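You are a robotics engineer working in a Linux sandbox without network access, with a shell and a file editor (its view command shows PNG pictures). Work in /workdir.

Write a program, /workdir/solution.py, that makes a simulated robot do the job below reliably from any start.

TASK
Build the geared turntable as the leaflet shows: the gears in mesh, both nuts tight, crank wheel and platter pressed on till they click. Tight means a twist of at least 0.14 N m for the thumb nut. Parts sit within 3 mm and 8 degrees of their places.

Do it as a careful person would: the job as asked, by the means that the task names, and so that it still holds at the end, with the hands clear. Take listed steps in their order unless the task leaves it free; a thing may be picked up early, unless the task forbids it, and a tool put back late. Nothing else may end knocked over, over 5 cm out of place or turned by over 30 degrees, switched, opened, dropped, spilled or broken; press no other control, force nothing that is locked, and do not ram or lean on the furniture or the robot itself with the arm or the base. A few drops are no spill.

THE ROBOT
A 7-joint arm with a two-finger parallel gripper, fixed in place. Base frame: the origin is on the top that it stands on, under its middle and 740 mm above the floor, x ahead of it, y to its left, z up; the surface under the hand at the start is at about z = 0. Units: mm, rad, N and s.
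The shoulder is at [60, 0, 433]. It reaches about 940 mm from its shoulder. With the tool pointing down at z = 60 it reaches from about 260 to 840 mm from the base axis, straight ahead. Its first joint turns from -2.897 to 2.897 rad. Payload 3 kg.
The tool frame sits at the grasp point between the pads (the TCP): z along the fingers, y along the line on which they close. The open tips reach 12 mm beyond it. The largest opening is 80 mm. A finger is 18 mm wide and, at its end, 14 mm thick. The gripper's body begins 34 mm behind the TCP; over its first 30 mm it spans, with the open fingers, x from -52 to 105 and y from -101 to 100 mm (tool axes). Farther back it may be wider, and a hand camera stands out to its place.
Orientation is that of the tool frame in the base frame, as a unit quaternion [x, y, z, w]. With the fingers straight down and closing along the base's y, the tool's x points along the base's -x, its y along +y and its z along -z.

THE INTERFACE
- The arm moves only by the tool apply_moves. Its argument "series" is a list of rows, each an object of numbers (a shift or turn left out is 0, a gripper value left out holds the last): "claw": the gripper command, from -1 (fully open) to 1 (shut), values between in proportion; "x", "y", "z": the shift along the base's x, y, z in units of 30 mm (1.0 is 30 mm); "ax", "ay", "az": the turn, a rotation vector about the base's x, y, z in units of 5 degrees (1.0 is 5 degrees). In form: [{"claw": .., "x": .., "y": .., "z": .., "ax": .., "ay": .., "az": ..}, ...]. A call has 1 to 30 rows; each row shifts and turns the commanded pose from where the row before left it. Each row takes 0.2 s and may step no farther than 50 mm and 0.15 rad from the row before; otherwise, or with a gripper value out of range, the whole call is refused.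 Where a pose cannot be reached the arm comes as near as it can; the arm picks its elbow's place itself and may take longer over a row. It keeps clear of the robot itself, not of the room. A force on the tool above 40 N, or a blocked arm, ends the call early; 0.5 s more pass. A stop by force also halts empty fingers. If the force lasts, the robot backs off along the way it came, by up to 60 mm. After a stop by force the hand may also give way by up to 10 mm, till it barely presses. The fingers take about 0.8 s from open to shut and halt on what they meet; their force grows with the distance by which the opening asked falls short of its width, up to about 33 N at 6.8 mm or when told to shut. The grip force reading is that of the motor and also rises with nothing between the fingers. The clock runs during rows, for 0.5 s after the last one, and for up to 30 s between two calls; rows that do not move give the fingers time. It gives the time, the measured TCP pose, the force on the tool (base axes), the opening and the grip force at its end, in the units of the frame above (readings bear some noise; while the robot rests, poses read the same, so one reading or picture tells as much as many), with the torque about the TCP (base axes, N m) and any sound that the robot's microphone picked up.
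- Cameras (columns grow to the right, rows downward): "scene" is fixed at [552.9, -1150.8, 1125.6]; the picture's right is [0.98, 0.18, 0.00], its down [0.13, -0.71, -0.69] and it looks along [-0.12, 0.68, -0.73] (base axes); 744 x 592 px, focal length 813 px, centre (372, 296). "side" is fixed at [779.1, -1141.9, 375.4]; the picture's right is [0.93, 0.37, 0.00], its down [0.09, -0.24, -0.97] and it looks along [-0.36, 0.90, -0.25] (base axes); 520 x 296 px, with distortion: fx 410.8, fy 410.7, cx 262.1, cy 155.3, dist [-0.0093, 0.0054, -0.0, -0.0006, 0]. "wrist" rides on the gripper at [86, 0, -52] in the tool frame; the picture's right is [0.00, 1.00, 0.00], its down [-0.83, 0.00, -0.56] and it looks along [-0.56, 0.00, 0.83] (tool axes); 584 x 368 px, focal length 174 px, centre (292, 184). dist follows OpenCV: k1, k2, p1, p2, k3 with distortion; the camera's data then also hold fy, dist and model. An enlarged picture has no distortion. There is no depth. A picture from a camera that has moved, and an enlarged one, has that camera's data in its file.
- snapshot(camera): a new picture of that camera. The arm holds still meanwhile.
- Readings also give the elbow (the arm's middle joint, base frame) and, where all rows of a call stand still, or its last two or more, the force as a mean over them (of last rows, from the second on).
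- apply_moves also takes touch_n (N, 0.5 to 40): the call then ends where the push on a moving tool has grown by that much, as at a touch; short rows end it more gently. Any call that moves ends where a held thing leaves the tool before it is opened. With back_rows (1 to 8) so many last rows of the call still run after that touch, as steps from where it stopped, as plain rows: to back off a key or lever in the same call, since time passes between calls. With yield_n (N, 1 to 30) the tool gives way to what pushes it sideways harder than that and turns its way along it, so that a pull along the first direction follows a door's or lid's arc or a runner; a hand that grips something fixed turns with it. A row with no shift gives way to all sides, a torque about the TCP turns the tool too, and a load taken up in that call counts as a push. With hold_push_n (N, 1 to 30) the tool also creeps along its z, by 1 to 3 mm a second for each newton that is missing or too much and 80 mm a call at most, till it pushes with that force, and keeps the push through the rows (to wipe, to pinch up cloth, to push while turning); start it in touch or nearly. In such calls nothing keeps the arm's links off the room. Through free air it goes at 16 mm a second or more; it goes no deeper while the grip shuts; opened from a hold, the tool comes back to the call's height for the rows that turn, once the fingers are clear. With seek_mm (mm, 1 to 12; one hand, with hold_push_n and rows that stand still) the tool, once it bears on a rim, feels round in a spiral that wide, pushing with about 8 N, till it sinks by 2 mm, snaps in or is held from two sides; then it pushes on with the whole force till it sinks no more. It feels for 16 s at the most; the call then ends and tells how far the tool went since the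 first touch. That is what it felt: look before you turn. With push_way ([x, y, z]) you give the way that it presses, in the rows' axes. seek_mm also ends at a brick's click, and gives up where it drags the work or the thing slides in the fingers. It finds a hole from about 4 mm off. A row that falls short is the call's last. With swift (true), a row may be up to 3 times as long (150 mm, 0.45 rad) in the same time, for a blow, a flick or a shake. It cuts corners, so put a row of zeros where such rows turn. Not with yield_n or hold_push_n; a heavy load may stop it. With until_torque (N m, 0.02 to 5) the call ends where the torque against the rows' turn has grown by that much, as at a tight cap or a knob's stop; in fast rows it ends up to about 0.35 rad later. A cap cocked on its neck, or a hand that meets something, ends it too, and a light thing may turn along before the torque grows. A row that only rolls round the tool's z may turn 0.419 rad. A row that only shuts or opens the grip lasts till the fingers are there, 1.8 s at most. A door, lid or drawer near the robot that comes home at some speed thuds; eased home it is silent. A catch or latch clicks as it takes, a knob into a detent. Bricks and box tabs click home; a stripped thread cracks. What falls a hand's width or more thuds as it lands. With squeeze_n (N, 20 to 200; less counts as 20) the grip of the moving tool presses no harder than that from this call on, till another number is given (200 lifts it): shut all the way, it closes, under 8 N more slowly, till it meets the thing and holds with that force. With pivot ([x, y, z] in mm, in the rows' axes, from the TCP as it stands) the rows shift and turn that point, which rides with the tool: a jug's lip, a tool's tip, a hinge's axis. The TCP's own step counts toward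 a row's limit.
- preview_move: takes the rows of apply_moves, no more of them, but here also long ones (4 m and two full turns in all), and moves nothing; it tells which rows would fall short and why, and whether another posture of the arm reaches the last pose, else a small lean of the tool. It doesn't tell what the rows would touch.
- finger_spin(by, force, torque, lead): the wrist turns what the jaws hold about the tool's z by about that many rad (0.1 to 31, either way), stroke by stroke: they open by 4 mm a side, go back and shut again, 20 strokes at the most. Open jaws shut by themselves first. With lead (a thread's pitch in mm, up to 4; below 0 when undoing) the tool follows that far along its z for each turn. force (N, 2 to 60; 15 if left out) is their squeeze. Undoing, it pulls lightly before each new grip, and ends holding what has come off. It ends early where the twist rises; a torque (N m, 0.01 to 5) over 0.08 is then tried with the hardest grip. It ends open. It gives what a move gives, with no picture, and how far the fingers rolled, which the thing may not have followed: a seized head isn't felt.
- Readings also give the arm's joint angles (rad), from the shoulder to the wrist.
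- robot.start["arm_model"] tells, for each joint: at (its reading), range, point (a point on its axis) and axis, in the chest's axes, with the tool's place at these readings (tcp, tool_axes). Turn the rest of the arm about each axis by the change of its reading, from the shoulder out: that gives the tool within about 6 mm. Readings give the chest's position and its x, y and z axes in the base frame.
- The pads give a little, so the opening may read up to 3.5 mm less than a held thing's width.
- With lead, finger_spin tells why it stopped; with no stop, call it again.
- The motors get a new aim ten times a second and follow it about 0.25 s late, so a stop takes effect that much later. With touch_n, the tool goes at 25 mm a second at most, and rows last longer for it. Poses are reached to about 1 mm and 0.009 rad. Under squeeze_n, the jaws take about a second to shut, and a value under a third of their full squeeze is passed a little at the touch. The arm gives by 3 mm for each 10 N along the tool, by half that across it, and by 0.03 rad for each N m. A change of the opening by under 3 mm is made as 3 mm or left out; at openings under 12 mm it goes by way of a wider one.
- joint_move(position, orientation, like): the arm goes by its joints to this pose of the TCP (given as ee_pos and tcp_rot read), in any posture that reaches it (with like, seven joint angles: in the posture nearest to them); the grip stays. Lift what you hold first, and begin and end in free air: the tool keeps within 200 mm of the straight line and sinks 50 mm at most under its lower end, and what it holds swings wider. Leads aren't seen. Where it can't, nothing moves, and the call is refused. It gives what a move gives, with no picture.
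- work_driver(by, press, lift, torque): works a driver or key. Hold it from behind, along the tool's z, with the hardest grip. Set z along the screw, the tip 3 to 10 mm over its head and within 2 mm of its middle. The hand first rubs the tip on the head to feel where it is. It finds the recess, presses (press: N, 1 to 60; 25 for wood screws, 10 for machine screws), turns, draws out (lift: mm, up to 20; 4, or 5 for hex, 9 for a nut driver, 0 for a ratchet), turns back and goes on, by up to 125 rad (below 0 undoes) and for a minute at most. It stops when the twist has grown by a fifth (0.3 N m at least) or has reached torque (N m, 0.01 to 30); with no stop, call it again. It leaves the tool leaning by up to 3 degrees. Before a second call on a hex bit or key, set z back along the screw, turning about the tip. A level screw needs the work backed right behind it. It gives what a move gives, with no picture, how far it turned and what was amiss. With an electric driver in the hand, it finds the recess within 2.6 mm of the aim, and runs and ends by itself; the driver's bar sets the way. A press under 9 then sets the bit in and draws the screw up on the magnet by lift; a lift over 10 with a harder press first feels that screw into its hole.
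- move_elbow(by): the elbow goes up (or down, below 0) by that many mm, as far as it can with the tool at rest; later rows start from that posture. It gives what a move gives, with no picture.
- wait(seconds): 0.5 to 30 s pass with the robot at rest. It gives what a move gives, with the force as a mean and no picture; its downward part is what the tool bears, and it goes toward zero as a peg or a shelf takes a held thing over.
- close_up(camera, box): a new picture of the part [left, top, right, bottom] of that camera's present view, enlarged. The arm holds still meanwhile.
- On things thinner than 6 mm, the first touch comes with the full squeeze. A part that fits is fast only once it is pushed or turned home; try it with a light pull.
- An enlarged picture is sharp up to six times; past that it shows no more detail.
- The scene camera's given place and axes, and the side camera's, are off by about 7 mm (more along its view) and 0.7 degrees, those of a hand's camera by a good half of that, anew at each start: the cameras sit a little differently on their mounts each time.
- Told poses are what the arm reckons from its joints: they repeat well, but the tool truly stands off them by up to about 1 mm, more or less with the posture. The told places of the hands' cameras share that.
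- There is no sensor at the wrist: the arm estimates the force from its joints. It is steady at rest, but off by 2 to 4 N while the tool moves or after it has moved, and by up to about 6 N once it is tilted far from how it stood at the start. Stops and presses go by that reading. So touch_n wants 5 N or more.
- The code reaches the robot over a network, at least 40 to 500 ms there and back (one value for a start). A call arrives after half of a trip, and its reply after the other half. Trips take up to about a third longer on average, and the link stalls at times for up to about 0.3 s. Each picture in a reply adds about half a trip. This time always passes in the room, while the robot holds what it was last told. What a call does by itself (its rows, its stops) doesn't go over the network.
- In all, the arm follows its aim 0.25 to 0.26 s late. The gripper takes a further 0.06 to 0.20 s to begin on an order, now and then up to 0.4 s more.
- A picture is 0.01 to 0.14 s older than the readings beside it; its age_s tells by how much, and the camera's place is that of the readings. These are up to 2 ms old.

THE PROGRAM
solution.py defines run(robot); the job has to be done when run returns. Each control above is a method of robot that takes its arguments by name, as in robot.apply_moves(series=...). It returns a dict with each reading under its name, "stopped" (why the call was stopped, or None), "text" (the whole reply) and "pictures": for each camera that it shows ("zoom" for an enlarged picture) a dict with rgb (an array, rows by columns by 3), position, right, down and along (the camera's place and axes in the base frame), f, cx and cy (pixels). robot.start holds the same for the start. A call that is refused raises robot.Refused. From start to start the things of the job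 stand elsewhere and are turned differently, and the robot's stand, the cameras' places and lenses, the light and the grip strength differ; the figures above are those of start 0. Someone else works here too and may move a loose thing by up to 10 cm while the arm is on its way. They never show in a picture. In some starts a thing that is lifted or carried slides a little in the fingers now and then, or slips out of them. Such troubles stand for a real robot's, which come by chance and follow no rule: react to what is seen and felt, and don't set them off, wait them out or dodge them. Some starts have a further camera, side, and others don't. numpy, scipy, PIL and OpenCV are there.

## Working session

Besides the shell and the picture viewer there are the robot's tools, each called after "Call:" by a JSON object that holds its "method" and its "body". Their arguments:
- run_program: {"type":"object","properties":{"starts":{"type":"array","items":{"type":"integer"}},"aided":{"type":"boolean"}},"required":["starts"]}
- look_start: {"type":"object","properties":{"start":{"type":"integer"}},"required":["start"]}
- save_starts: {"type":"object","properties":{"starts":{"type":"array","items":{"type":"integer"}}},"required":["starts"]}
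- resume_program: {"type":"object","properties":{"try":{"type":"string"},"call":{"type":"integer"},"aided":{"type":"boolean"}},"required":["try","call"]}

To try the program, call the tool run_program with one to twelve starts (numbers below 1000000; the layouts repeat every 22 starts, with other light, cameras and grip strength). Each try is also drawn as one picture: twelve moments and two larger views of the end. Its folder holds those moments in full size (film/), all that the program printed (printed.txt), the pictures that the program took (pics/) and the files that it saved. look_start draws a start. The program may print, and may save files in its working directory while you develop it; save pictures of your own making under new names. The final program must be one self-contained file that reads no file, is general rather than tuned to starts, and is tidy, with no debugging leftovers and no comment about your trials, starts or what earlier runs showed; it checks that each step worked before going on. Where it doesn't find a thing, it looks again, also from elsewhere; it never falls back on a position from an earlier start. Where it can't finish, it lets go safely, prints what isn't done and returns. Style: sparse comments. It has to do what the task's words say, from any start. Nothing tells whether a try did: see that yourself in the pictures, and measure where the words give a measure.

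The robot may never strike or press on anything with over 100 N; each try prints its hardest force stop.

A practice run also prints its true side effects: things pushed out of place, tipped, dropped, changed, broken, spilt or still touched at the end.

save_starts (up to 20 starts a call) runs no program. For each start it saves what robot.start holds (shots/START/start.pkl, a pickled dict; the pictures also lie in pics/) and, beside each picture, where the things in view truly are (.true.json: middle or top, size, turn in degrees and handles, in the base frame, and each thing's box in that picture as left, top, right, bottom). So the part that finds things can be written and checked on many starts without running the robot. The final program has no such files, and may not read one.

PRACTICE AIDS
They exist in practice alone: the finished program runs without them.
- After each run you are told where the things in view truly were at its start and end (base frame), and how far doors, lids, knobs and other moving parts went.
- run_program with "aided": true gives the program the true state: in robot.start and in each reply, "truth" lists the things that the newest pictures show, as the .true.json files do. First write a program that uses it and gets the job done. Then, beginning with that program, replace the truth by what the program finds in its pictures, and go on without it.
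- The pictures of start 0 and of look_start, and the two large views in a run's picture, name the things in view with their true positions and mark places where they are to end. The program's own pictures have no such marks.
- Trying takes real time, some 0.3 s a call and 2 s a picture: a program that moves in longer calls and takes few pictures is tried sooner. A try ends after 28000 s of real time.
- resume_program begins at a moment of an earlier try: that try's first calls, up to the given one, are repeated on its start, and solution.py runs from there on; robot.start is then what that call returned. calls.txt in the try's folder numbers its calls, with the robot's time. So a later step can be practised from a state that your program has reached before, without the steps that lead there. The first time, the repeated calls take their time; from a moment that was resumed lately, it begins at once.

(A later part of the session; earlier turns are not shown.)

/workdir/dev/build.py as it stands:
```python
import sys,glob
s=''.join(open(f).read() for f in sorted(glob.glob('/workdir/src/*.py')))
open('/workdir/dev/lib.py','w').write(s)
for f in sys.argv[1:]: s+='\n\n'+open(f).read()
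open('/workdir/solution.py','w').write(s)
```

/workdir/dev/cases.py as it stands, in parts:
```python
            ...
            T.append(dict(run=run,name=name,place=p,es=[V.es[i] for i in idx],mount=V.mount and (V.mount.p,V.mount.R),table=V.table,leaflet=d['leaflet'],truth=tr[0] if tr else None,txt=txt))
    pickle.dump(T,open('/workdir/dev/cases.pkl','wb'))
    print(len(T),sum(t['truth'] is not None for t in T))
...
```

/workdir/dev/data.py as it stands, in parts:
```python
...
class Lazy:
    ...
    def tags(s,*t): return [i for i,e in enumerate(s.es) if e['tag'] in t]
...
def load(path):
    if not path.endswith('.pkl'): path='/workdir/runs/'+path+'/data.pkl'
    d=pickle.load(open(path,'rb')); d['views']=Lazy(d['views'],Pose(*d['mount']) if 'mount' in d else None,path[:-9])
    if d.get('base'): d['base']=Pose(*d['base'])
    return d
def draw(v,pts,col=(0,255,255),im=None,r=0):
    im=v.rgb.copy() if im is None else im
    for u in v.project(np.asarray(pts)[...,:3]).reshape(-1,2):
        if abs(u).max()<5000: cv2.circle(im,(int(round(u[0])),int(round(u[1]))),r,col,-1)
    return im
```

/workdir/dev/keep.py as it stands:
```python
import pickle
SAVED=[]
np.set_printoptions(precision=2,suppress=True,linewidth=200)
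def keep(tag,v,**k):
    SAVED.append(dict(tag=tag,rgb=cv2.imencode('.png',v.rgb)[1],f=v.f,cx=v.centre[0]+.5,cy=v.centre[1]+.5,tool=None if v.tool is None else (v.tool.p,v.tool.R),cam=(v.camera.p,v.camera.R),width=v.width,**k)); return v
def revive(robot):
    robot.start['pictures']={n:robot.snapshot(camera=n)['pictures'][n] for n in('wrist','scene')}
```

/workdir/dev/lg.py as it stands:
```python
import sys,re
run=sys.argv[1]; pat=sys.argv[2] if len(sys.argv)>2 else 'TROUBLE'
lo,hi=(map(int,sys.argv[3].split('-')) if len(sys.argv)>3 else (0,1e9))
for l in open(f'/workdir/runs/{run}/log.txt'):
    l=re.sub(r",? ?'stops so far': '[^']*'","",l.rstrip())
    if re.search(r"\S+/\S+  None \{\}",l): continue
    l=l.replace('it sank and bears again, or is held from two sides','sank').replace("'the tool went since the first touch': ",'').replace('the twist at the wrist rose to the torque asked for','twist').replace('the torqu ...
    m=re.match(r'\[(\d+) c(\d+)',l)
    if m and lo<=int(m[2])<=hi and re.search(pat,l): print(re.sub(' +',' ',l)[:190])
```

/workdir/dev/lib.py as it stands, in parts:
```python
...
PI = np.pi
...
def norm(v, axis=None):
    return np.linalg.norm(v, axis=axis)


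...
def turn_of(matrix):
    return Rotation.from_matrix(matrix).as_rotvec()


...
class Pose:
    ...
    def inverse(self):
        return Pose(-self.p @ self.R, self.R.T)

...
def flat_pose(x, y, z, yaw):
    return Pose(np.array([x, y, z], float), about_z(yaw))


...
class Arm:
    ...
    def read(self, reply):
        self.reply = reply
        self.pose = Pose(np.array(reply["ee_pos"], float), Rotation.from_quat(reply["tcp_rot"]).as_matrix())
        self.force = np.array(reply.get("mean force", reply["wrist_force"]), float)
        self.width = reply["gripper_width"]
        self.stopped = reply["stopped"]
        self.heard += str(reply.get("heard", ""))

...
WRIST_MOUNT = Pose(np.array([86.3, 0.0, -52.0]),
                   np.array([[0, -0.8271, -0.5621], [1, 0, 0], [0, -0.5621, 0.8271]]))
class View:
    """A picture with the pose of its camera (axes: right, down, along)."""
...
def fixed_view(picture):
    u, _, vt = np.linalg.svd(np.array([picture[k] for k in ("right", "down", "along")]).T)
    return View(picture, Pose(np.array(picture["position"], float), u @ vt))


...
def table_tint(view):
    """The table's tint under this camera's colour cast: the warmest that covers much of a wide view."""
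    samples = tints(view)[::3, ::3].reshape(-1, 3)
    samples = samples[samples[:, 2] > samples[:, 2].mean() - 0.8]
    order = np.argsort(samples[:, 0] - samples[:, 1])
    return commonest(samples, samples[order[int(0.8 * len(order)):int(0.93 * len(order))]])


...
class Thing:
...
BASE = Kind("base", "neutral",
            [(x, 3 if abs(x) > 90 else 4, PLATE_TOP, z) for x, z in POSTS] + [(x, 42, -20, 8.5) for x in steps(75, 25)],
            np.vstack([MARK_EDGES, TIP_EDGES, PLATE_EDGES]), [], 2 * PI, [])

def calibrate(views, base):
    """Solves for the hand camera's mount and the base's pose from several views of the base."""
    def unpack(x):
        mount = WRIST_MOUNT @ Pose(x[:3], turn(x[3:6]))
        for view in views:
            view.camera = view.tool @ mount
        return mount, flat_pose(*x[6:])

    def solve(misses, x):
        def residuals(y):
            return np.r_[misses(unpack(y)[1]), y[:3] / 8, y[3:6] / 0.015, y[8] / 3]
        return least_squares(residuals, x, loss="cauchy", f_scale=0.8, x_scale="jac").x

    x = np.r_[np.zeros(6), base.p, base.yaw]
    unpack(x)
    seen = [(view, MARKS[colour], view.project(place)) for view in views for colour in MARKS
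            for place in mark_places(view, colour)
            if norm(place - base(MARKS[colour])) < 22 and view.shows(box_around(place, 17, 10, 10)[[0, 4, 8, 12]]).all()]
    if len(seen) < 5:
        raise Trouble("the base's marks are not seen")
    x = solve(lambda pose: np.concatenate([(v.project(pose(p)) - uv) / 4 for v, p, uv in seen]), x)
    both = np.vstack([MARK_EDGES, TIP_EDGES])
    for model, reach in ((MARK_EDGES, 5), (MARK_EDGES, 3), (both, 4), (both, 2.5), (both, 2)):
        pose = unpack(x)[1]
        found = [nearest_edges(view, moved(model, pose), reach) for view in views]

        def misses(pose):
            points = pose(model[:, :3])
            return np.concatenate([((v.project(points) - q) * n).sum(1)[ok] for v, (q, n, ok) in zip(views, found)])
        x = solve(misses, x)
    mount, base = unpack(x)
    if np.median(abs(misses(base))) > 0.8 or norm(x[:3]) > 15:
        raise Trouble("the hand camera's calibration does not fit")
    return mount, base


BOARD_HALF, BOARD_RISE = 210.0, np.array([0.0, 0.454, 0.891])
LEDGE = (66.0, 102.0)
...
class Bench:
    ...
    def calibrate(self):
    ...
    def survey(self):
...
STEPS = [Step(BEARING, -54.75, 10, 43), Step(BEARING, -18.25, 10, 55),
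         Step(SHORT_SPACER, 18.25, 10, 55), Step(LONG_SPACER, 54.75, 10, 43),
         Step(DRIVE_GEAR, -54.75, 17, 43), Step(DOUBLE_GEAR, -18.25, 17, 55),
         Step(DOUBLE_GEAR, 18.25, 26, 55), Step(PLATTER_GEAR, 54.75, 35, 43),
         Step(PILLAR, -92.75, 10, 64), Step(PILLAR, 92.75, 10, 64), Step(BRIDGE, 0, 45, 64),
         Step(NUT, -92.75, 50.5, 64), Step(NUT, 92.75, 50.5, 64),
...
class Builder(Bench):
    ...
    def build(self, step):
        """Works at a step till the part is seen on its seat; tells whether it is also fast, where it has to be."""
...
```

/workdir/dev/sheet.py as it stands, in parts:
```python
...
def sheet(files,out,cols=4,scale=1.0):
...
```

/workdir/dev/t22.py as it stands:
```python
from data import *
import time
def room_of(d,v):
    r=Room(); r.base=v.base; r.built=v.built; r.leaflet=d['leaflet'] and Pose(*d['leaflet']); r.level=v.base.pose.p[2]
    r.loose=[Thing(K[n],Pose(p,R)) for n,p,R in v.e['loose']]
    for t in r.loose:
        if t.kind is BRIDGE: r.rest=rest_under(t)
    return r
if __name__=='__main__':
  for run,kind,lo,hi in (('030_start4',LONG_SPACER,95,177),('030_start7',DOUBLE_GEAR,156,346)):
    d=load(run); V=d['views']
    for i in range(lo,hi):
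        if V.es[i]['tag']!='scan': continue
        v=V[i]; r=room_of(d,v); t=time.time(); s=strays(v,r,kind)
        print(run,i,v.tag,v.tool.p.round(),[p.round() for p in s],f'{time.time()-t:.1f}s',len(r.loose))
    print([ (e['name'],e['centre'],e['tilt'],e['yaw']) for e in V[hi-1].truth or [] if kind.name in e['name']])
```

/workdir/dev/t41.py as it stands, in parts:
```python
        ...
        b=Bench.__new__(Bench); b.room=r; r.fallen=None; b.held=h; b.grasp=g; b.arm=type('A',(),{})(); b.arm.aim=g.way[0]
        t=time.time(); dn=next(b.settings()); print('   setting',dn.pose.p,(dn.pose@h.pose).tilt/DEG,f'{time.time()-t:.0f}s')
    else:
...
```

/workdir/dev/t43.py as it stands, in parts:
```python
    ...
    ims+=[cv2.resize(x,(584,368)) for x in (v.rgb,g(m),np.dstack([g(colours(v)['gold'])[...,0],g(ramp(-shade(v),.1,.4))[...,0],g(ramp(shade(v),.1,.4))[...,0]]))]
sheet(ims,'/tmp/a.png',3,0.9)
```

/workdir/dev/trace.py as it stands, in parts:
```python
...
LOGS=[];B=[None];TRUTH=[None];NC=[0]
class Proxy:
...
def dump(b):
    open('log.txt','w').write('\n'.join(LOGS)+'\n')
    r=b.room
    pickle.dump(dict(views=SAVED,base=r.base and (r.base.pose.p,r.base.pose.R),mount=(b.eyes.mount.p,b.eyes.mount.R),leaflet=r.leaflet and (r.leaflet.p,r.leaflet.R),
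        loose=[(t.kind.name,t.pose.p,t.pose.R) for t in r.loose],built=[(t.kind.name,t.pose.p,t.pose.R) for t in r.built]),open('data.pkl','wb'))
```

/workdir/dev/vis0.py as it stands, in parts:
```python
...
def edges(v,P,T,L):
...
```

```bash
cd /workdir; ls runs/045_start111; head -c 1500 runs/045_start111/calls.txt; echo; sed -n '100,175p' runs/045_start111/calls.txt | cut -c1-170
```

```text
calls.txt
film
film.png
pics
printed.txt
solution.py
1 1.0 s apply_moves
2 1.5 s preview_move
3 4.0 s apply_moves
4 4.4 s close_up
5 5.1 s preview_move
6 8.1 s apply_moves
7 8.5 s close_up
8 9.1 s preview_move
9 13.1 s apply_moves
10 13.4 s close_up
11 15.5 s apply_moves
12 18.2 s apply_moves
13 20.6 s joint_move
14 21.0 s preview_move
15 23.5 s apply_moves
16 23.9 s close_up
17 29.1 s preview_move
18 31.8 s apply_moves
19 32.2 s close_up
20 32.9 s close_up
21 33.4 s preview_move
22 37.2 s apply_moves
23 37.6 s close_up
24 38.1 s close_up
25 38.7 s preview_move
26 44.2 s apply_moves
27 44.6 s close_up
28 45.2 s close_up
29 45.8 s preview_move
30 49.5 s apply_moves
31 49.9 s close_up
32 50.5 s close_up
33 51.1 s preview_move
34 56.6 s apply_moves
35 57.0 s close_up
36 57.6 s close_up
37 58.4 s preview_move
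38 60.7 s apply_moves
39 61.1 s close_up
40 61.7 s close_up
41 62.3 s preview_move
42 65.0 s apply_moves
43 65.5 s close_up
44 66.0 s close_up
45 69.2 s apply_moves
46 69.6 s preview_move
47 72.2 s apply_moves
48 72.6 s close_up
49 73.2 s preview_move
50 76.3 s apply_moves
51 76.7 s close_up
52 77.3 s preview_move
53 81.3 s apply_moves
54 81.7 s close_up
55 82.2 s preview_move
56 84.7 s apply_moves
57 85.2 s close_up
58 91.2 s preview_move
59 93.9 s apply_moves
60 94.3 s close_up
61 94.9 s close_up
62 95.5 s preview_move
63 99.2 s apply_moves
64 99.7 s close_up
65 100.2 s close_up
66 100.8 s preview_move
67 106.3 s apply_moves
68 106.7 s close_up
69 107.3 s close_up
70 107.9 s preview_move
71 111.7 s apply_moves
72 112.0 s clo
100 155.0 s apply_moves
101 155.4 s close_up
102 156.0 s close_up
103 156.6 s preview_move
104 160.3 s apply_moves
105 160.8 s close_up
106 161.4 s close_up
107 162.0 s preview_move
108 167.6 s apply_moves
109 168.1 s close_up
110 168.7 s close_up
111 169.3 s preview_move
112 173.1 s apply_moves
113 173.6 s close_up
114 174.2 s close_up
115 174.8 s preview_move
116 180.3 s apply_moves
117 180.7 s close_up
118 181.2 s close_up
119 181.8 s preview_move
120 184.1 s apply_moves
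121 184.4 s close_up
122 185.1 s close_up
123 185.7 s preview_move
124 188.4 s apply_moves
125 188.8 s close_up
126 189.4 s close_up
127 190.5 s preview_move
128 193.6 s apply_moves
129 194.0 s close_up
130 195.2 s close_up
131 196.0 s close_up
132 196.9 s close_up
133 197.8 s close_up
134 198.5 s close_up
135 199.2 s close_up
136 199.9 s close_up
137 200.6 s close_up
138 201.3 s close_up
139 202.0 s close_up
140 202.7 s close_up
141 204.0 s close_up
142 204.7 s close_up
143 205.4 s close_up
144 206.2 s close_up
145 207.3 s close_up
146 208.1 s preview_move
147 211.2 s apply_moves
148 211.6 s close_up
149 212.8 s close_up
150 213.7 s close_up
151 214.4 s close_up
152 215.1 s close_up
153 215.7 s close_up
154 216.5 s preview_move
155 220.3 s apply_moves
156 220.7 s close_up
157 221.8 s close_up
158 222.6 s close_up
159 223.3 s close_up
160 223.9 s close_up
161 224.7 s close_up
162 225.5 s preview_move
163 229.1 s apply_moves
164 229.6 s close_up
165 230.4 s preview_move
166 230.8 s preview_move
167 235.1 s apply_moves
168 236.3 s apply_moves
169 236.7 s close_up
170 237.4 s close_up
171 238.2 s preview_move
172 239.7 s apply_moves
173 241.4 s apply_moves
174 242.8 s apply_moves
175 247.3 s apply_moves
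```

```bash
cd /workdir && for r in runs/04[23]_start*; do n=$(basename $r); echo -n "$n: "; python3 dev/lg.py $n 'press 10.0|INSPECT thrust' | grep -B1 'INSPECT thrust bearing \[' | grep -v '^--' | sed -E 's/.*press 10.0: //; s/.*bearing \[([^]]*)\].*Terr.*/ z:\1;/' | awk '{ if ($1 ~ /^z:/) printf "z%s ", $NF; else printf "(%s %s) ", $1, $2 }'; echo; done
```

```text
042_start30: (0.2 F24/32) z0.99; (0.2 F19/32) z1.54; 
042_start44: (-0.7 F22/32) z-0.18; (0.5 F19/32) z1.26; 
042_start45: (-0.1 F21/32) z0.78; (0.0 F15/32) z0.96; 
042_start46: (-0.2 F20/32) z; (0.1 F22/32) z0.41; (-0.6 F16/32) z1.05; 
042_start49: (0.5 F19/32) z0.69; (0.1 F15/32) z0.67; 
042_start54: (0.2 F21/32) z1.09; (-0.1 F14/32) z0.95; 
042_start56: (0.1 F22/32) z0.24; (0.2 F20/32) z0.87; 
042_start57: (0.2 F14/32) z; (0.2 F13/32) z0.71; (0.2 F16/32) z1.36; 
042_start58: (0.2 F19/32) z0.55; (0.1 F18/32) z0.72; 
042_start59: (0.4 F22/32) z5.54; (0.3 F19/32) z5.29; (-0.4 F18/32) z1.83; (0.1 F19/32) z0.86; 
042_start60: (-0.1 F23/32) z0.65; (0.3 F18/32) z1.61; 
042_start61: (-0.1 F14/32) z; (0.2 F22/32) z0.58; 
043_start62: (0.3 F15/32) z0.86; (0.2 F22/32) z0.55; 
043_start63: (0.4 F15/32) z0.72; (-0.3 F17/32) z0.68; 
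043_start64: (-0.2 F17/32) z-0.18; (0.3 F13/32) z1.62; 
043_start65: (0.1 F20/32) z0.86; (0.3 F13/32) z0.96; 
043_start66: (-0.6 F17/32) z-0.08; (-0.0 F13/32) z; 
043_start67: (-0.0 F16/32) z0.55; (0.2 F16/32) z1.18; 
043_start68: (0.2 F21/32) z1.68; (-0.5 F22/32) z0.98; 
043_start69: (-0.1 F21/32) z0.32; (-0.5 F14/32) z-0.05; 
043_start70: (0.3 F17/32) z; (0.1 F21/32) z0.77; 
043_start72: (-0.4 F18/32) z0.06; (-0.1 F21/32) z0.19; 
043_start73: (-0.1 F16/32) z0.38; (-0.3 F15/32) z1.04; 
043_start75: (-0.0 F23/32) z1.66; (-0.2 F18/32) z0.46; 
```

```bash
cd /workdir && cat dev/main1.py; cat > dev/main8.py <<'EOF'
class Done(BaseException): pass
def run(robot):
    b=B[0]=Builder(Proxy(robot)); n=[0]; ins=Builder.inspect
    def inspect(s,st):
        r=ins(s,st); n[0]+=1
        if n[0]>MAXI: raise Done()
        return r
    Builder.inspect=inspect
    try:
        b.survey()
        for step in STEPS[:UPTO]: b.build(step)
    except (Exception,Done): print(traceback.format_exc()[-200:])
    print(len(b.room.built),'built; troubles',sum('TROUBLE' in l for l in LOGS),'t',b.arm.reply['time'])
    dump(b)
UPTO=2;MAXI=6
EOF
python3 dev/build.py dev/keep.py dev/trace.py dev/main8.py
```

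```text
_run=run;_bi=Builder.__init__
def bi(s,robot): _bi(s,robot); B[0]=s
Builder.__init__=bi
def run(robot):
    try: _run(Proxy(robot))
    except Exception: print(traceback.format_exc()[-600:])
    print(len(B[0].room.built),'built; troubles',sum('TROUBLE' in l for l in LOGS),'t',B[0].arm.reply['time'])
    dump(B[0])
```

Call:
{"method": "run_program", "body": {"starts": [111], "aided": true}}

```text
start 111: the program ran to its end; ended at 189 s after 126 calls; force stops 0; side effects: none; picture: runs/046_start111/film.png
truly, at the start (base frame, mm): thrust bearing middle [560.0, -518.0, 4.0], turned -53.0 degrees; bridge pillar middle [654.0, -109.0, 18.0], turned -90.0 degrees; thrust bearing middle [822.0, -196.0, 4.0], turned -132.0 degrees; bridge pillar middle [784.0, -286.0, 18.0], turned -55.0 degrees; short spacer middle [444.0, -277.0, 8.0], turned -171.0 degrees; long spacer middle [547.0, 6.0, 13.0], turned 116.0 degrees; drive gear middle [335.0, -166.0, 24.0], turned -89.0 degrees; double gear middle [505.0, 45.0, 9.0], turned 34.0 degrees; double gear middle [490.0, -336.0, 9.0], turned -15.0 degrees; platter gear middle [242.0, 109.0, 15.0], turned -62.0 degrees; gear bridge middle [567.0, -114.0, 15.0], turned -49.0 degrees; thumb nut middle [728.0, -266.0, 6.0], turned 8.0 degrees; thumb nut middle [733.0, -149.0, 6.0], turned -179.0 degrees; crank wheel middle [314.0, -313.0, 20.0], turned -136.0 degrees; platter middle [755.0, -451.0, 10.0], turned -33.0 degrees; turntable base middle [516.0, -191.0, 32.0], turned -45.0 degrees
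truly, at the end (base frame, mm): thrust bearing middle [560.0, -518.0, 4.0], turned -53.0 degrees; bridge pillar middle [654.0, -109.0, 18.0], turned -90.0 degrees; thrust bearing middle [822.0, -196.0, 4.0], turned -132.0 degrees; bridge pillar middle [784.0, -286.0, 18.0], turned -55.0 degrees; short spacer middle [444.0, -277.0, 8.0], turned -171.0 degrees; long spacer middle [547.0, 6.0, 13.0], turned 116.0 degrees; drive gear middle [335.0, -166.0, 24.0], turned -89.0 degrees; double gear middle [505.0, 45.0, 9.0], turned 34.0 degrees; double gear middle [490.0, -336.0, 9.0], turned -15.0 degrees; platter gear middle [242.0, 109.0, 15.0], turned -62.0 degrees; gear bridge middle [567.0, -114.0, 15.0], turned -49.0 degrees; thumb nut middle [728.0, -266.0, 6.0], turned 8.0 degrees; thumb nut middle [733.0, -149.0, 6.0], turned -179.0 degrees; crank wheel middle [314.0, -313.0, 20.0], turned -136.0 degrees; platter middle [755.0, -451.0, 10.0], turned -33.0 degrees; turntable base middle [516.0, -191.0, 32.0], turned -45.0 degrees
     ~~~~~~~~~^^^^^^^^^^^^^
  File "solution.py", line 776, in calibrate
    raise Trouble("the hand camera's calibration does not fit")
<run_path>.Trouble: the hand camera's calibration does not fit

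0 built; troubles 3 t 188.0
```

```bash
cd /workdir && python3 dev/lg.py 046_start111 '.' | head -20; cat > /tmp/t5.py <<'EOF'
import sys; sys.path.insert(0,'/workdir/dev')
from t22 import *
import lib
d=load('046_start111'); V=d['views']; idx=V.tags('calibrate'); print(idx)
vs=[V[i] for i in idx[:14]]
src=open('/workdir/dev/lib.py').read(); a=src.index('def calibrate(views'); b=src.index('BOARD_HALF, BOARD_RISE')
code=src[a:b].replace('    if np.median(abs(misses(base))) > 0.8','    print(x,np.median(abs(misses(base))),len(seen),len(misses(base)))\n    if 0 and np.median(abs(misses(base))) > 0.8').replace('or norm(x[:3]) > 15','')
exec(code,vars(lib))
for k in range(3):
    vs=[V[i] for i in idx[14*k:14*k+14]]
    m,base=lib.calibrate(vs,vs[0].base.pose)
sheet([draw(v,base(BASE.edges[:,:3]),r=1) for v in vs[:12]],'/tmp/a.png',4,0.8)
EOF
python3 /tmp/t5.py; for r in runs/04[23]_start*; do python3 dev/lg.py $(basename $r) 'CAL|calib' | cut -c1-110; done
```

```text
[21 c13 v3] overlook/measure_site joint_move None p[ 448.1 -227.2 399.9] F[-0. -0. 2.] w79.9
[66 c44 v18] TROUBLE the hand camera's calibration does not fit @calibrate<calibrate<measure_site<survey
[127 c85 v36] TROUBLE the hand camera's calibration does not fit @calibrate<calibrate<measure_site<survey
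[188 c126 v54] TROUBLE the hand camera's calibration does not fit @calibrate<calibrate<measure_site<survey
[4, 5, 6, 7, 8, 9, 10, 11, 12, 13, 14, 15, 16, 17, 22, 23, 24, 25, 26, 27, 28, 29, 30, 31, 32, 33, 34, 35, 40, 41, 42, 43, 44, 45, 46, 47, 48, 49, 50, 51, 52, 53]
[   0.87   -2.97   16.64    0.     -0.     -0.    516.22 -191.05   -0.03   -0.78] 0.4440614087211374 14 901
[   0.64   -3.31   17.67    0.     -0.     -0.    516.17 -191.02   -1.34   -0.78] 0.34796225039651596 14 904
[   0.62   -3.49   17.05   -0.     -0.      0.    516.33 -190.99   -0.7    -0.78] 0.40500092467682186 14 901
[47 c41 v18] CAL [-2.52 0.04 3.92] [-2.21 6.09 1.01] base [481.1 296.7 -0.3] t[0. 0.] y-135.0
[47 c41 v18] CAL [0.98 0.44 7.74] [ 0.33 -11.57 -0.1 ] base [ 481. -226.7 -1. ] t[0. 0.] y-45.0
[42 c41 v18] CAL [-1.65 0.28 8.95] [-3.86 1.43 1.94] base [ 516.1 -189.8 -0.9] t[0. 0.] y-44.9
[44 c41 v18] CAL [-3.99 -0.05 5.6 ] [-6.92 2.96 0.43] base [551.8 226.1 -0.6] t[0. 0.] y-135.0
[45 c41 v18] CAL [-3.21 -0.57 9.64] [4.77 5.69 3.62] base [499.6 129.8 0.2] t[0. 0.] y0.1
[45 c41 v18] CAL [0.02 5.09 1.83] [ 1.59 -2.98 0.71] base [500.1 230.2 0.5] t[0. 0.] y-0.1
[42 c41 v18] CAL [-3.11 0.79 6.94] [-4.99 -1.31 -1.21] base [169.9 450.1 0.1] t[0. 0.] y89.9
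[48 c41 v18] CAL [-1.12 -5.39 6.63] [-12.43 5.42 -3.58] base [450.3 179.1 0.6] t[0. 0.] y-0.1
[46 c41 v18] CAL [-2.04 -0. -0.44] [10.99 5.32 -0.07] base [ 516.2 -190.7 -0.6] t[0. 0.] y-45.0
[52 c41 v18] CAL [-1.38 -1.41 2.6 ] [4.56 6.64 0.78] base [ 481. -155.6 -0.6] t[0. 0.] y-45.0
[44 c41 v18] CAL [-0.96 0.19 -6.03] [1.43 2.5 0.12] base [155.8 480.5 -0.4] t[0. 0.] y45.0
[48 c41 v18] CAL [ 1.73 -1.36 7.87] [2.51 3.84 4. ] base [499.8 179.9 -0.8] t[0. 0.] y-0.1
[44 c41 v18] CAL [-0.35 -4.3 -6.45] [-6.86 -0.34 -3.74] base [499.6 230.2 0.1] t[0. 0.] y0.1
[43 c41 v18] CAL [0.8 0.25 1.39] [-0.6 0.4 -1.15] base [549.9 229.9 -0.3] t[0. 0.] y-0.0
[52 c41 v18] CAL [ 0.39 -3.61 -0.66] [ 3.63 -13.35 6.06] base [450. 229.9 -0.9] t[0. 0.] y-0.1
[46 c41 v18] CAL [-2.06 0.82 9.29] [ 1.19 -0.8 -3.7 ] base [449.5 229.7 -0.4] t[0. 0.] y0.1
[41 c41 v18] CAL [-1.07 -3.43 -7.08] [ 0.03 2.98 -3.41] base [ 480.8 -226.3 -0.1] t[0. 0.] y-44.9
[46 c41 v18] CAL [-4.07 1.46 -2.05] [-5.03 9.37 -6.12] base [ 516.2 -190.5 -0.9] t[0. 0.] y-44.9
[64 c44 v18] CAL [-0.62 4.68 6.41] [ 4.3 5.7 -0.78] base [551.1 226.3 0.6] t[0. 0.] y-135.0
[51 c41 v18] CAL [ 1.39 -1.03 4.42] [-2. -3.36 1.33] base [ 516.3 -191. 0.3] t[0. 0.] y-45.0
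[53 c41 v18] CAL [-1.33 4.23 -2.97] [ 3.32 -4.89 1.63] base [ 551.5 -227.2 1. ] t[0. 0.] y-45.1
[43 c41 v18] CAL [-0.62 3.15 -0.34] [ 5. -3.93 8.68] base [550.4 228.5 -0.6] t[0. 0.] y-0.0
[41 c41 v18] CAL [-1.73 -4.23 2.87] [ 4.09 -3.96 -2.94] base [338.2 438.6 0.3] t[0. 0.] y-135.0
[45 c41 v18] CAL [ 4.29 4.8 -3.57] [-3.78 -0.4 1.79] base [549.8 170.1 0.4] t[0. 0.] y180.0
```

View /tmp/a.png

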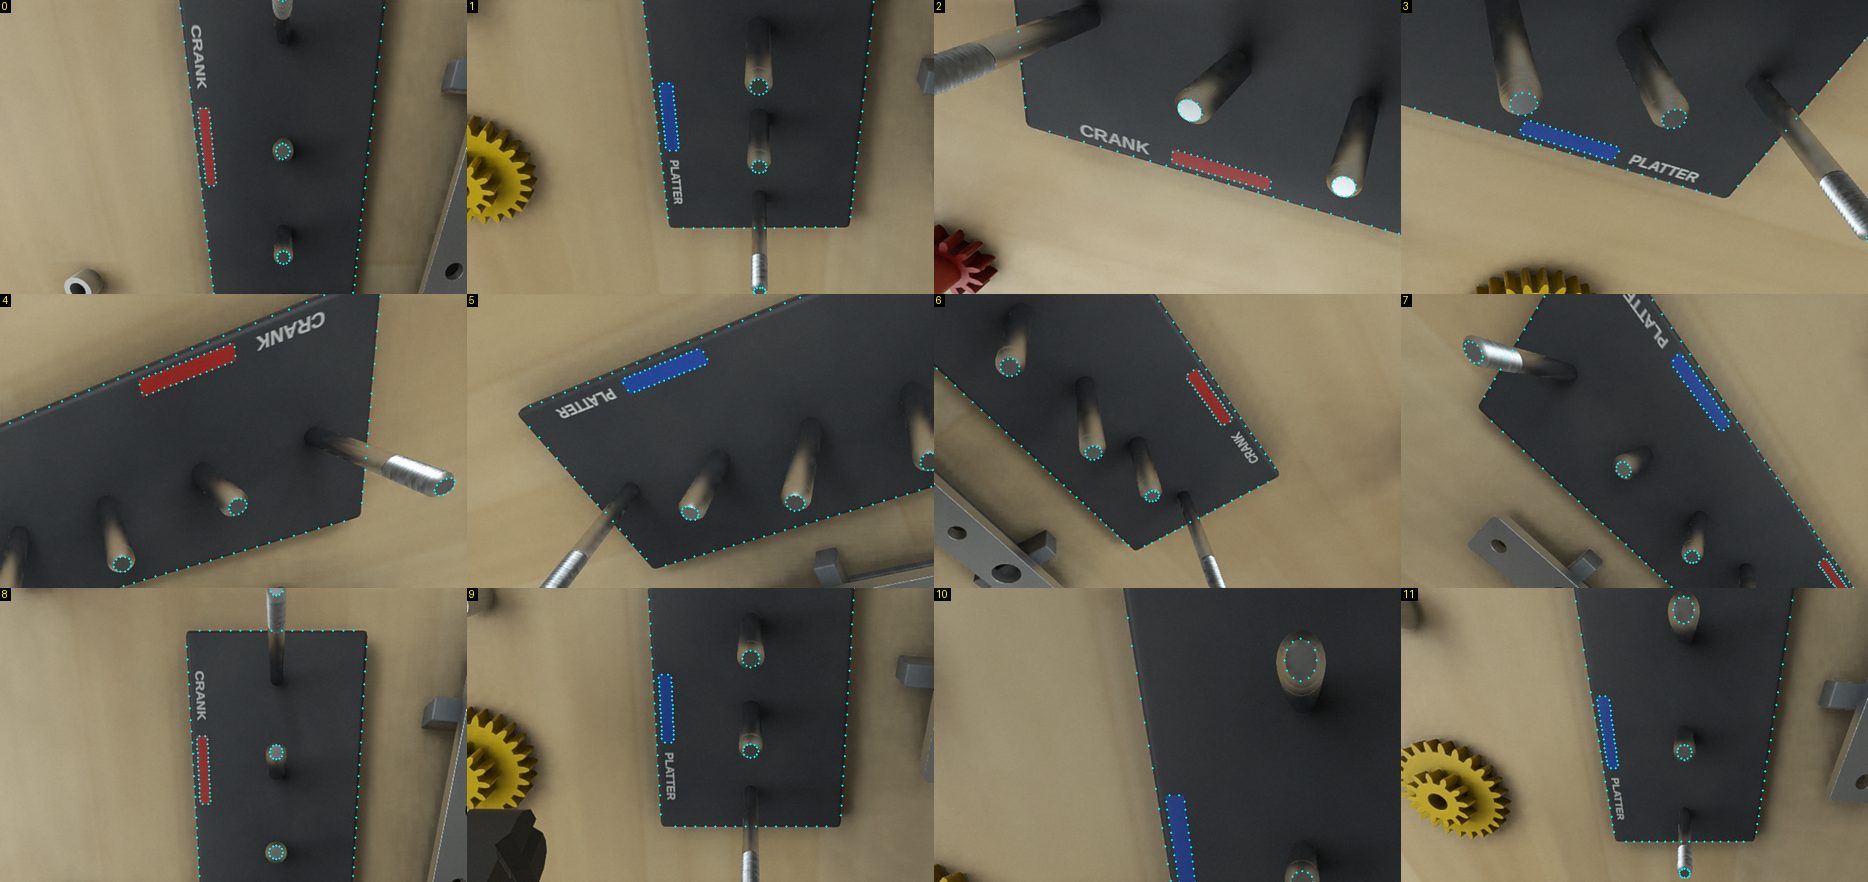

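```bash
cd /workdir && cat > /tmp/t6.py <<'EOF'
import sys; sys.path.insert(0,'/workdir/dev')
from t22 import *
import lib
src=open('/workdir/dev/lib.py').read(); a=src.index('def calibrate(views'); b=src.index('BOARD_HALF, BOARD_RISE')
code=src[a:b].replace('or norm(x[:3]) > 15','').replace('(both, 2)):','(both, 2),(both,2.5),(both,2),(both,2),(both,2),(both,1.5),(both,1.5)):').replace('        x = solve(misses, x)\n','        x = solve(misses, x); print(f"({x[2]:.1f} {x[8]:.2f} {np.median(abs(misses(unpack(x)[1]))):.2f})",end=" ")\n').replace("    both = np","    print(f'{x[2]:.1f} {x[8]:.2f} n{len(seen)}',end=' ')\n    both = np")
exec(code,vars(lib))
for run,ks in (('046_start111',(0,1,2)),('042_start49',(0,)),('042_start45',(0,)),('043_start66',(0,)),('042_start57',(0,)),('042_start54',(0,))):
    d=load(run); V=d['views']; idx=V.tags('calibrate')
    for k in ks:
        vs=[V[i] for i in idx[14*k:14*k+14]]; t=time.time()
        m,base=lib.calibrate(vs,vs[0].base.pose); print(run,f'{time.time()-t:.0f}s')
EOF
python3 /tmp/t6.py
```

```text
16.6 0.11 n14 (16.5 0.30 0.31) (16.5 0.26 0.32) (16.6 -0.05 0.48) (16.6 -0.03 0.45) (16.6 -0.03 0.44) (16.6 -0.04 0.44) (16.6 -0.04 0.44) (16.6 -0.01 0.44) (16.6 -0.03 0.44) (16.7 -0.02 0.44) (16.7 -0.03 0.44) 046_start111 1s
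16.9 -0.38 n14 (18.0 -1.37 0.28) (17.9 -1.29 0.28) (17.7 -1.34 0.33) (17.7 -1.35 0.34) (17.7 -1.34 0.35) (17.7 -1.38 0.35) (17.7 -1.39 0.34) (17.7 -1.36 0.35) (17.7 -1.39 0.35) (17.8 -1.42 0.33) (17.7 -1.40 0.34) 046_start111 1s
16.8 -0.17 n14 (17.3 -0.41 0.29) (17.3 -0.48 0.29) (17.1 -0.65 0.43) (17.1 -0.67 0.41) (17.1 -0.70 0.41) (17.1 -0.70 0.41) (17.1 -0.72 0.41) (17.1 -0.71 0.41) (17.1 -0.72 0.41) (17.0 -0.70 0.40) (17.0 -0.69 0.40) 046_start111 1s
9.5 0.25 n13 (9.7 0.23 0.20) (9.6 0.35 0.20) (9.7 0.17 0.31) (9.6 0.20 0.29) (9.6 0.20 0.30) (9.6 0.19 0.30) (9.6 0.19 0.29) (9.6 0.19 0.30) (9.6 0.20 0.29) (9.6 0.22 0.29) (9.7 0.19 0.29) 042_start49 1s
8.6 -0.45 n14 (9.2 -0.97 0.34) (9.2 -0.97 0.33) (9.0 -0.99 0.41) (8.9 -0.93 0.40) (8.9 -0.94 0.40) (9.0 -0.95 0.40) (9.0 -0.94 0.40) (9.0 -0.95 0.40) (9.0 -0.94 0.40) (9.0 -0.99 0.39) (9.0 -0.99 0.40) 042_start45 1s
-7.0 -0.25 n14 (-6.9 -0.04 0.25) (-6.9 -0.07 0.26) (-7.1 -0.10 0.33) (-7.1 -0.10 0.32) (-7.1 -0.10 0.32) (-7.1 -0.10 0.32) (-7.1 -0.10 0.33) (-7.1 -0.10 0.32) (-7.1 -0.10 0.32) (-7.0 -0.12 0.32) (-7.1 -0.12 0.32) 043_start66 1s
6.6 0.67 n13 (6.5 0.84 0.20) (6.5 0.87 0.20) (6.7 0.54 0.28) (6.7 0.56 0.28) (6.6 0.61 0.27) (6.7 0.57 0.29) (6.7 0.59 0.28) (6.6 0.59 0.27) (6.6 0.60 0.27) (6.6 0.63 0.26) (6.6 0.63 0.27) 042_start57 1s
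2.1 0.17 n14 (1.8 0.62 0.24) (1.8 0.62 0.23) (1.9 0.44 0.33) (1.8 0.46 0.33) (1.8 0.48 0.33) (1.8 0.47 0.34) (1.8 0.47 0.33) (1.8 0.47 0.33) (1.8 0.47 0.33) (1.8 0.48 0.33) (1.8 0.48 0.34) 042_start54 1s
```

```bash
cd /workdir && ls runs/045_start111/pics | head -8; ls runs/045_start111/pics | wc -l; cat runs/045_start111/pics/$(ls runs/045_start111/pics | grep zoom.json | head -1); echo; cat runs/045_start111/printed.txt
```

```text
000_scene.json
000_scene.png
000_side.json
000_side.png
000_wrist.json
000_wrist.png
004_zoom.json
004_zoom.png
478
{"position": [473.6, -182.9, 385.5], "right": [0.406, 0.9138, 0.002], "down": [0.878, -0.3907, 0.2763], "along": [0.2532, -0.1104, -0.9611], "f": 371.3, "cx": 294.1, "cy": 261.6, "age_s": 0.098}
Stopped because the thrust bearing does not get to its seat.
Not done: thrust bearing, short spacer, long spacer, drive gear, double gear, double gear, platter gear, pillar, pillar, bridge, thumb nut, thumb nut, crank wheel, platter.
```

```bash
cd /workdir && cat > /tmp/t7.py <<'EOF'
import sys; sys.path.insert(0,'/workdir/dev')
from t22 import *
import lib,os
from PIL import Image
src=open('/workdir/dev/lib.py').read(); a=src.index('def calibrate(views'); b=src.index('BOARD_HALF, BOARD_RISE')
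code=src[a:b].replace('or norm(x[:3]) > 15','').replace('        x = solve(misses, x)\n','        x = solve(misses, x); print(f"({x[2]:.1f} {x[8]:.2f} {np.median(abs(misses(unpack(x)[1]))):.2f})",end=" ")\n').replace("    both = np","    print(f'{x[2]:.1f} {x[8]:.2f} n{len(seen)}',end=' ')\n    both = np")
exec(code,vars(lib))
P='/workdir/runs/045_start111/pics/'
table=table_tint(View(dict(rgb=np.array(Image.open(P+'000_wrist.png').convert('RGB')),f=1,cx=0,cy=0),None))
def pv(n):
    j=json.load(open(P+f'{n:03d}_zoom.json')); j['rgb']=np.array(Image.open(P+f'{n:03d}_zoom.png').convert('RGB'))
    c=fixed_view(j).camera; return View(j,c,c@WRIST_MOUNT.inverse(),80,table)
ns=sorted(int(f[:-10]) for f in os.listdir(P) if f.endswith('zoom.json'))
if __name__=='__main__':
  for lo,hi in ((19,44),(60,85),(101,126)):
    vs=[pv(n) for n in ns if lo<=n<=hi]
    m,base=lib.calibrate(vs,flat_pose(516,-191,0,-PI/4)); print(len(vs),base.p,(WRIST_MOUNT.inverse()@m).p)
EOF
python3 /tmp/t7.py
```

```text
16.4 0.34 n11 (16.7 0.25 0.31) (17.0 -0.01 0.31) (16.8 -0.11 0.35) (16.8 -0.08 0.36) (16.8 -0.10 0.35) 10 [ 516.45 -190.47   -0.1 ] [ 0.52 -2.65 16.82]
16.3 0.31 n11 (15.6 1.30 0.41) (15.7 1.18 0.37) (15.1 1.73 0.42) (15.6 1.11 0.39) (16.1 0.59 0.42) 9 [ 516.48 -190.47    0.59] [ 0.59 -2.28 16.08]
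15.4 0.42 n11 (19.8 0.05 0.51) (20.2 -0.15 0.42) (18.3 -1.15 0.49) (18.1 -1.59 0.43) (17.8 -1.59 0.41) 8 [ 515.47 -191.23   -1.59] [-1.12 -3.8  17.76]
```

```bash
cd /workdir && cat > /tmp/t8.py <<'EOF'
exec(open('/tmp/t7.py').read().replace("__name__=='__main__'","0"))
print(ns[:70])
for k in range(3):
    vs=[pv(n) for n in ns[18*k+4:18*k+18]]
    m,base=lib.calibrate(vs,flat_pose(516,-191,0,-PI/4)); print(len(vs),base.p,(WRIST_MOUNT.inverse()@m).p)
sheet([pv(n).rgb for n in ns[72:108]],'/tmp/a.png',6,0.5)
EOF
python3 /tmp/t8.py
```

```text
[4, 8, 12, 20, 24, 25, 29, 30, 34, 35, 39, 40, 44, 45, 48, 49, 53, 54, 59, 63, 66, 70, 74, 75, 79, 80, 84, 85, 88, 90, 94, 95, 98, 99, 103, 104, 109, 112, 116, 119, 123, 124, 127, 129, 132, 133, 137, 138, 142, 143, 146, 147, 150, 151, 155, 156, 157, 158, 159, 160, 161, 162, 163, 165, 166, 167, 168, 169, 170, 171]
16.4 0.26 n14 (16.7 0.15 0.26) (16.6 0.23 0.25) (16.7 -0.09 0.38) (16.6 -0.06 0.38) (16.6 -0.05 0.37) 14 [ 516.46 -190.49   -0.05] [ 0.88 -2.75 16.64]
16.5 0.17 n14 (16.8 -0.09 0.28) (16.7 -0.01 0.26) (16.6 -0.14 0.34) (16.6 -0.13 0.35) (16.5 -0.11 0.34) 14 [ 516.56 -190.51   -0.11] [ 0.75 -2.85 16.55]
16.5 0.01 n13 (17.0 -0.20 0.31) (17.1 -0.20 0.31) (16.8 -0.31 0.44) (16.7 -0.29 0.42) (16.8 -0.34 0.41) 14 [ 516.56 -190.38   -0.34] [ 0.78 -2.92 16.81]
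```

View /tmp/a.png

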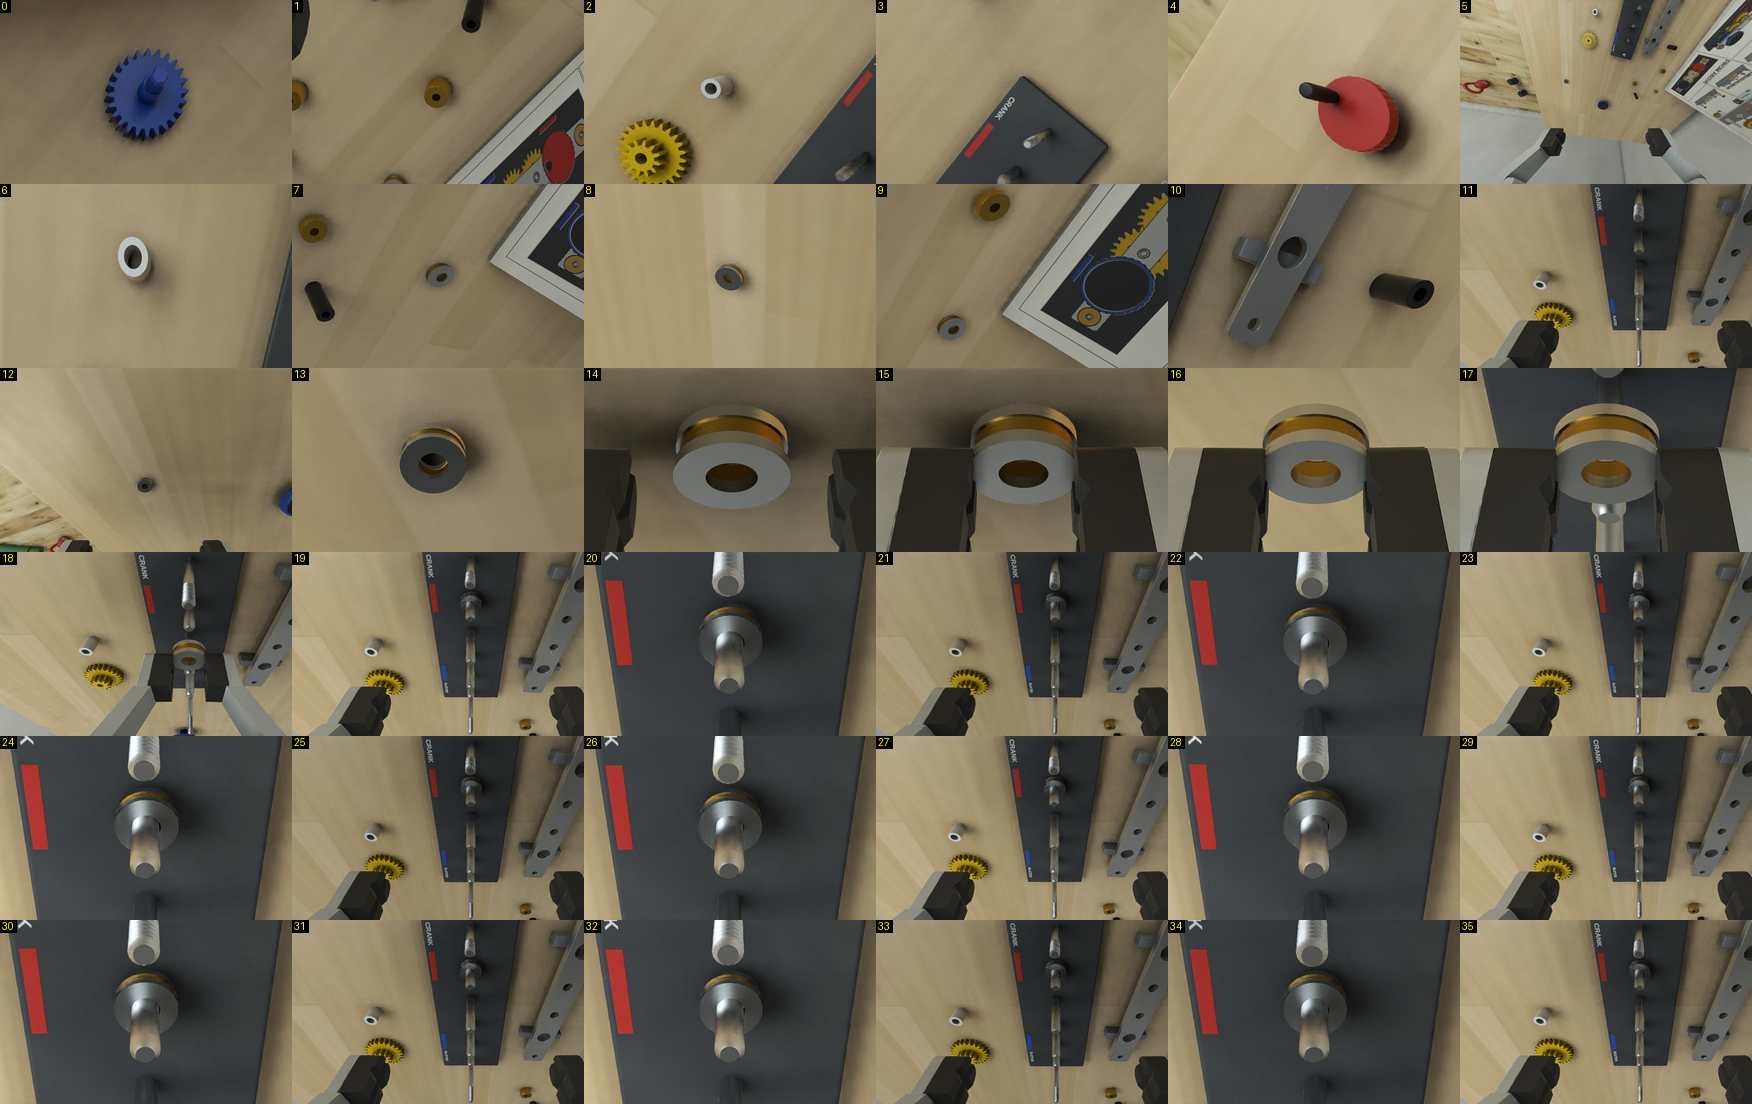

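```bash
cd /workdir && cat > /tmp/t9.py <<'EOF'
import sys; sys.path.insert(0,'/workdir/dev')
from t22 import *
import os
for run in ('046_start111','042_start45'):
    d=load(run); P=f'/workdir/runs/{run}/pics/'; es=d['views'].es
    ns=sorted(int(f[:-10]) for f in os.listdir(P) if f.endswith('zoom.json')); print(len(ns),len(es),es[5]['tool'][0],Rotation.from_matrix(es[5]['tool'][1]).as_quat().round(5).tolist())
    D=[]
    for n,e in zip(ns,es):
        j=json.load(open(P+f'{n:03d}_zoom.json')); j['rgb']=np.zeros((20,20,3),np.uint8)
        u,_,vt=np.linalg.svd(np.array([j[k] for k in ("right","down","along")]).T); c=Pose(np.array(j['position']),u@vt)
        m=Pose(*e['tool']).inverse()@c; D.append(np.r_[m.p-WRIST_MOUNT.p,1e3*turn_of(m.R@WRIST_MOUNT.R.T)])
    D=np.array(D); print('mean',D.mean(0),'sd',D.std(0),'max',abs(D).max(0))
    if run[:3]=='046': print(D[22:36:2].round(2))
EOF
python3 /tmp/t9.py
```

```text
54 54 [ 530.6 -205.9  170.1] [0.37999, 0.92499, 0.001, -0.002]
mean [ 0.11  0.38  0.07  0.12  0.03 -1.51] sd [0.43 0.33 0.2  0.71 0.84 0.77] max [0.98 0.77 0.37 1.52 2.16 3.06]
[[ 0.18  0.61 -0.1   0.38  0.66 -2.13]
 [ 0.86  0.19 -0.16  0.56 -1.05 -1.49]
 [-0.34  0.21 -0.2  -0.77 -0.16 -1.14]
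 [-0.58 -0.57 -0.27 -0.87 -0.17 -3.06]
 [ 0.55  0.51  0.2   0.6   0.16 -0.39]
 [ 0.49  0.77 -0.18  1.34 -0.16 -0.83]
 [ 0.28  0.52  0.33 -0.36 -0.33 -2.6 ]]
300 300 [ 526.7 -201.6  170.6] [0.38291, 0.92378, -0.002, 0.0]
mean [ 0.4   0.73  0.1   0.34  0.42 -1.48] sd [0.36 0.21 0.18 0.86 0.8  0.99] max [1.11 1.29 1.54 1.94 2.4  3.72]
```

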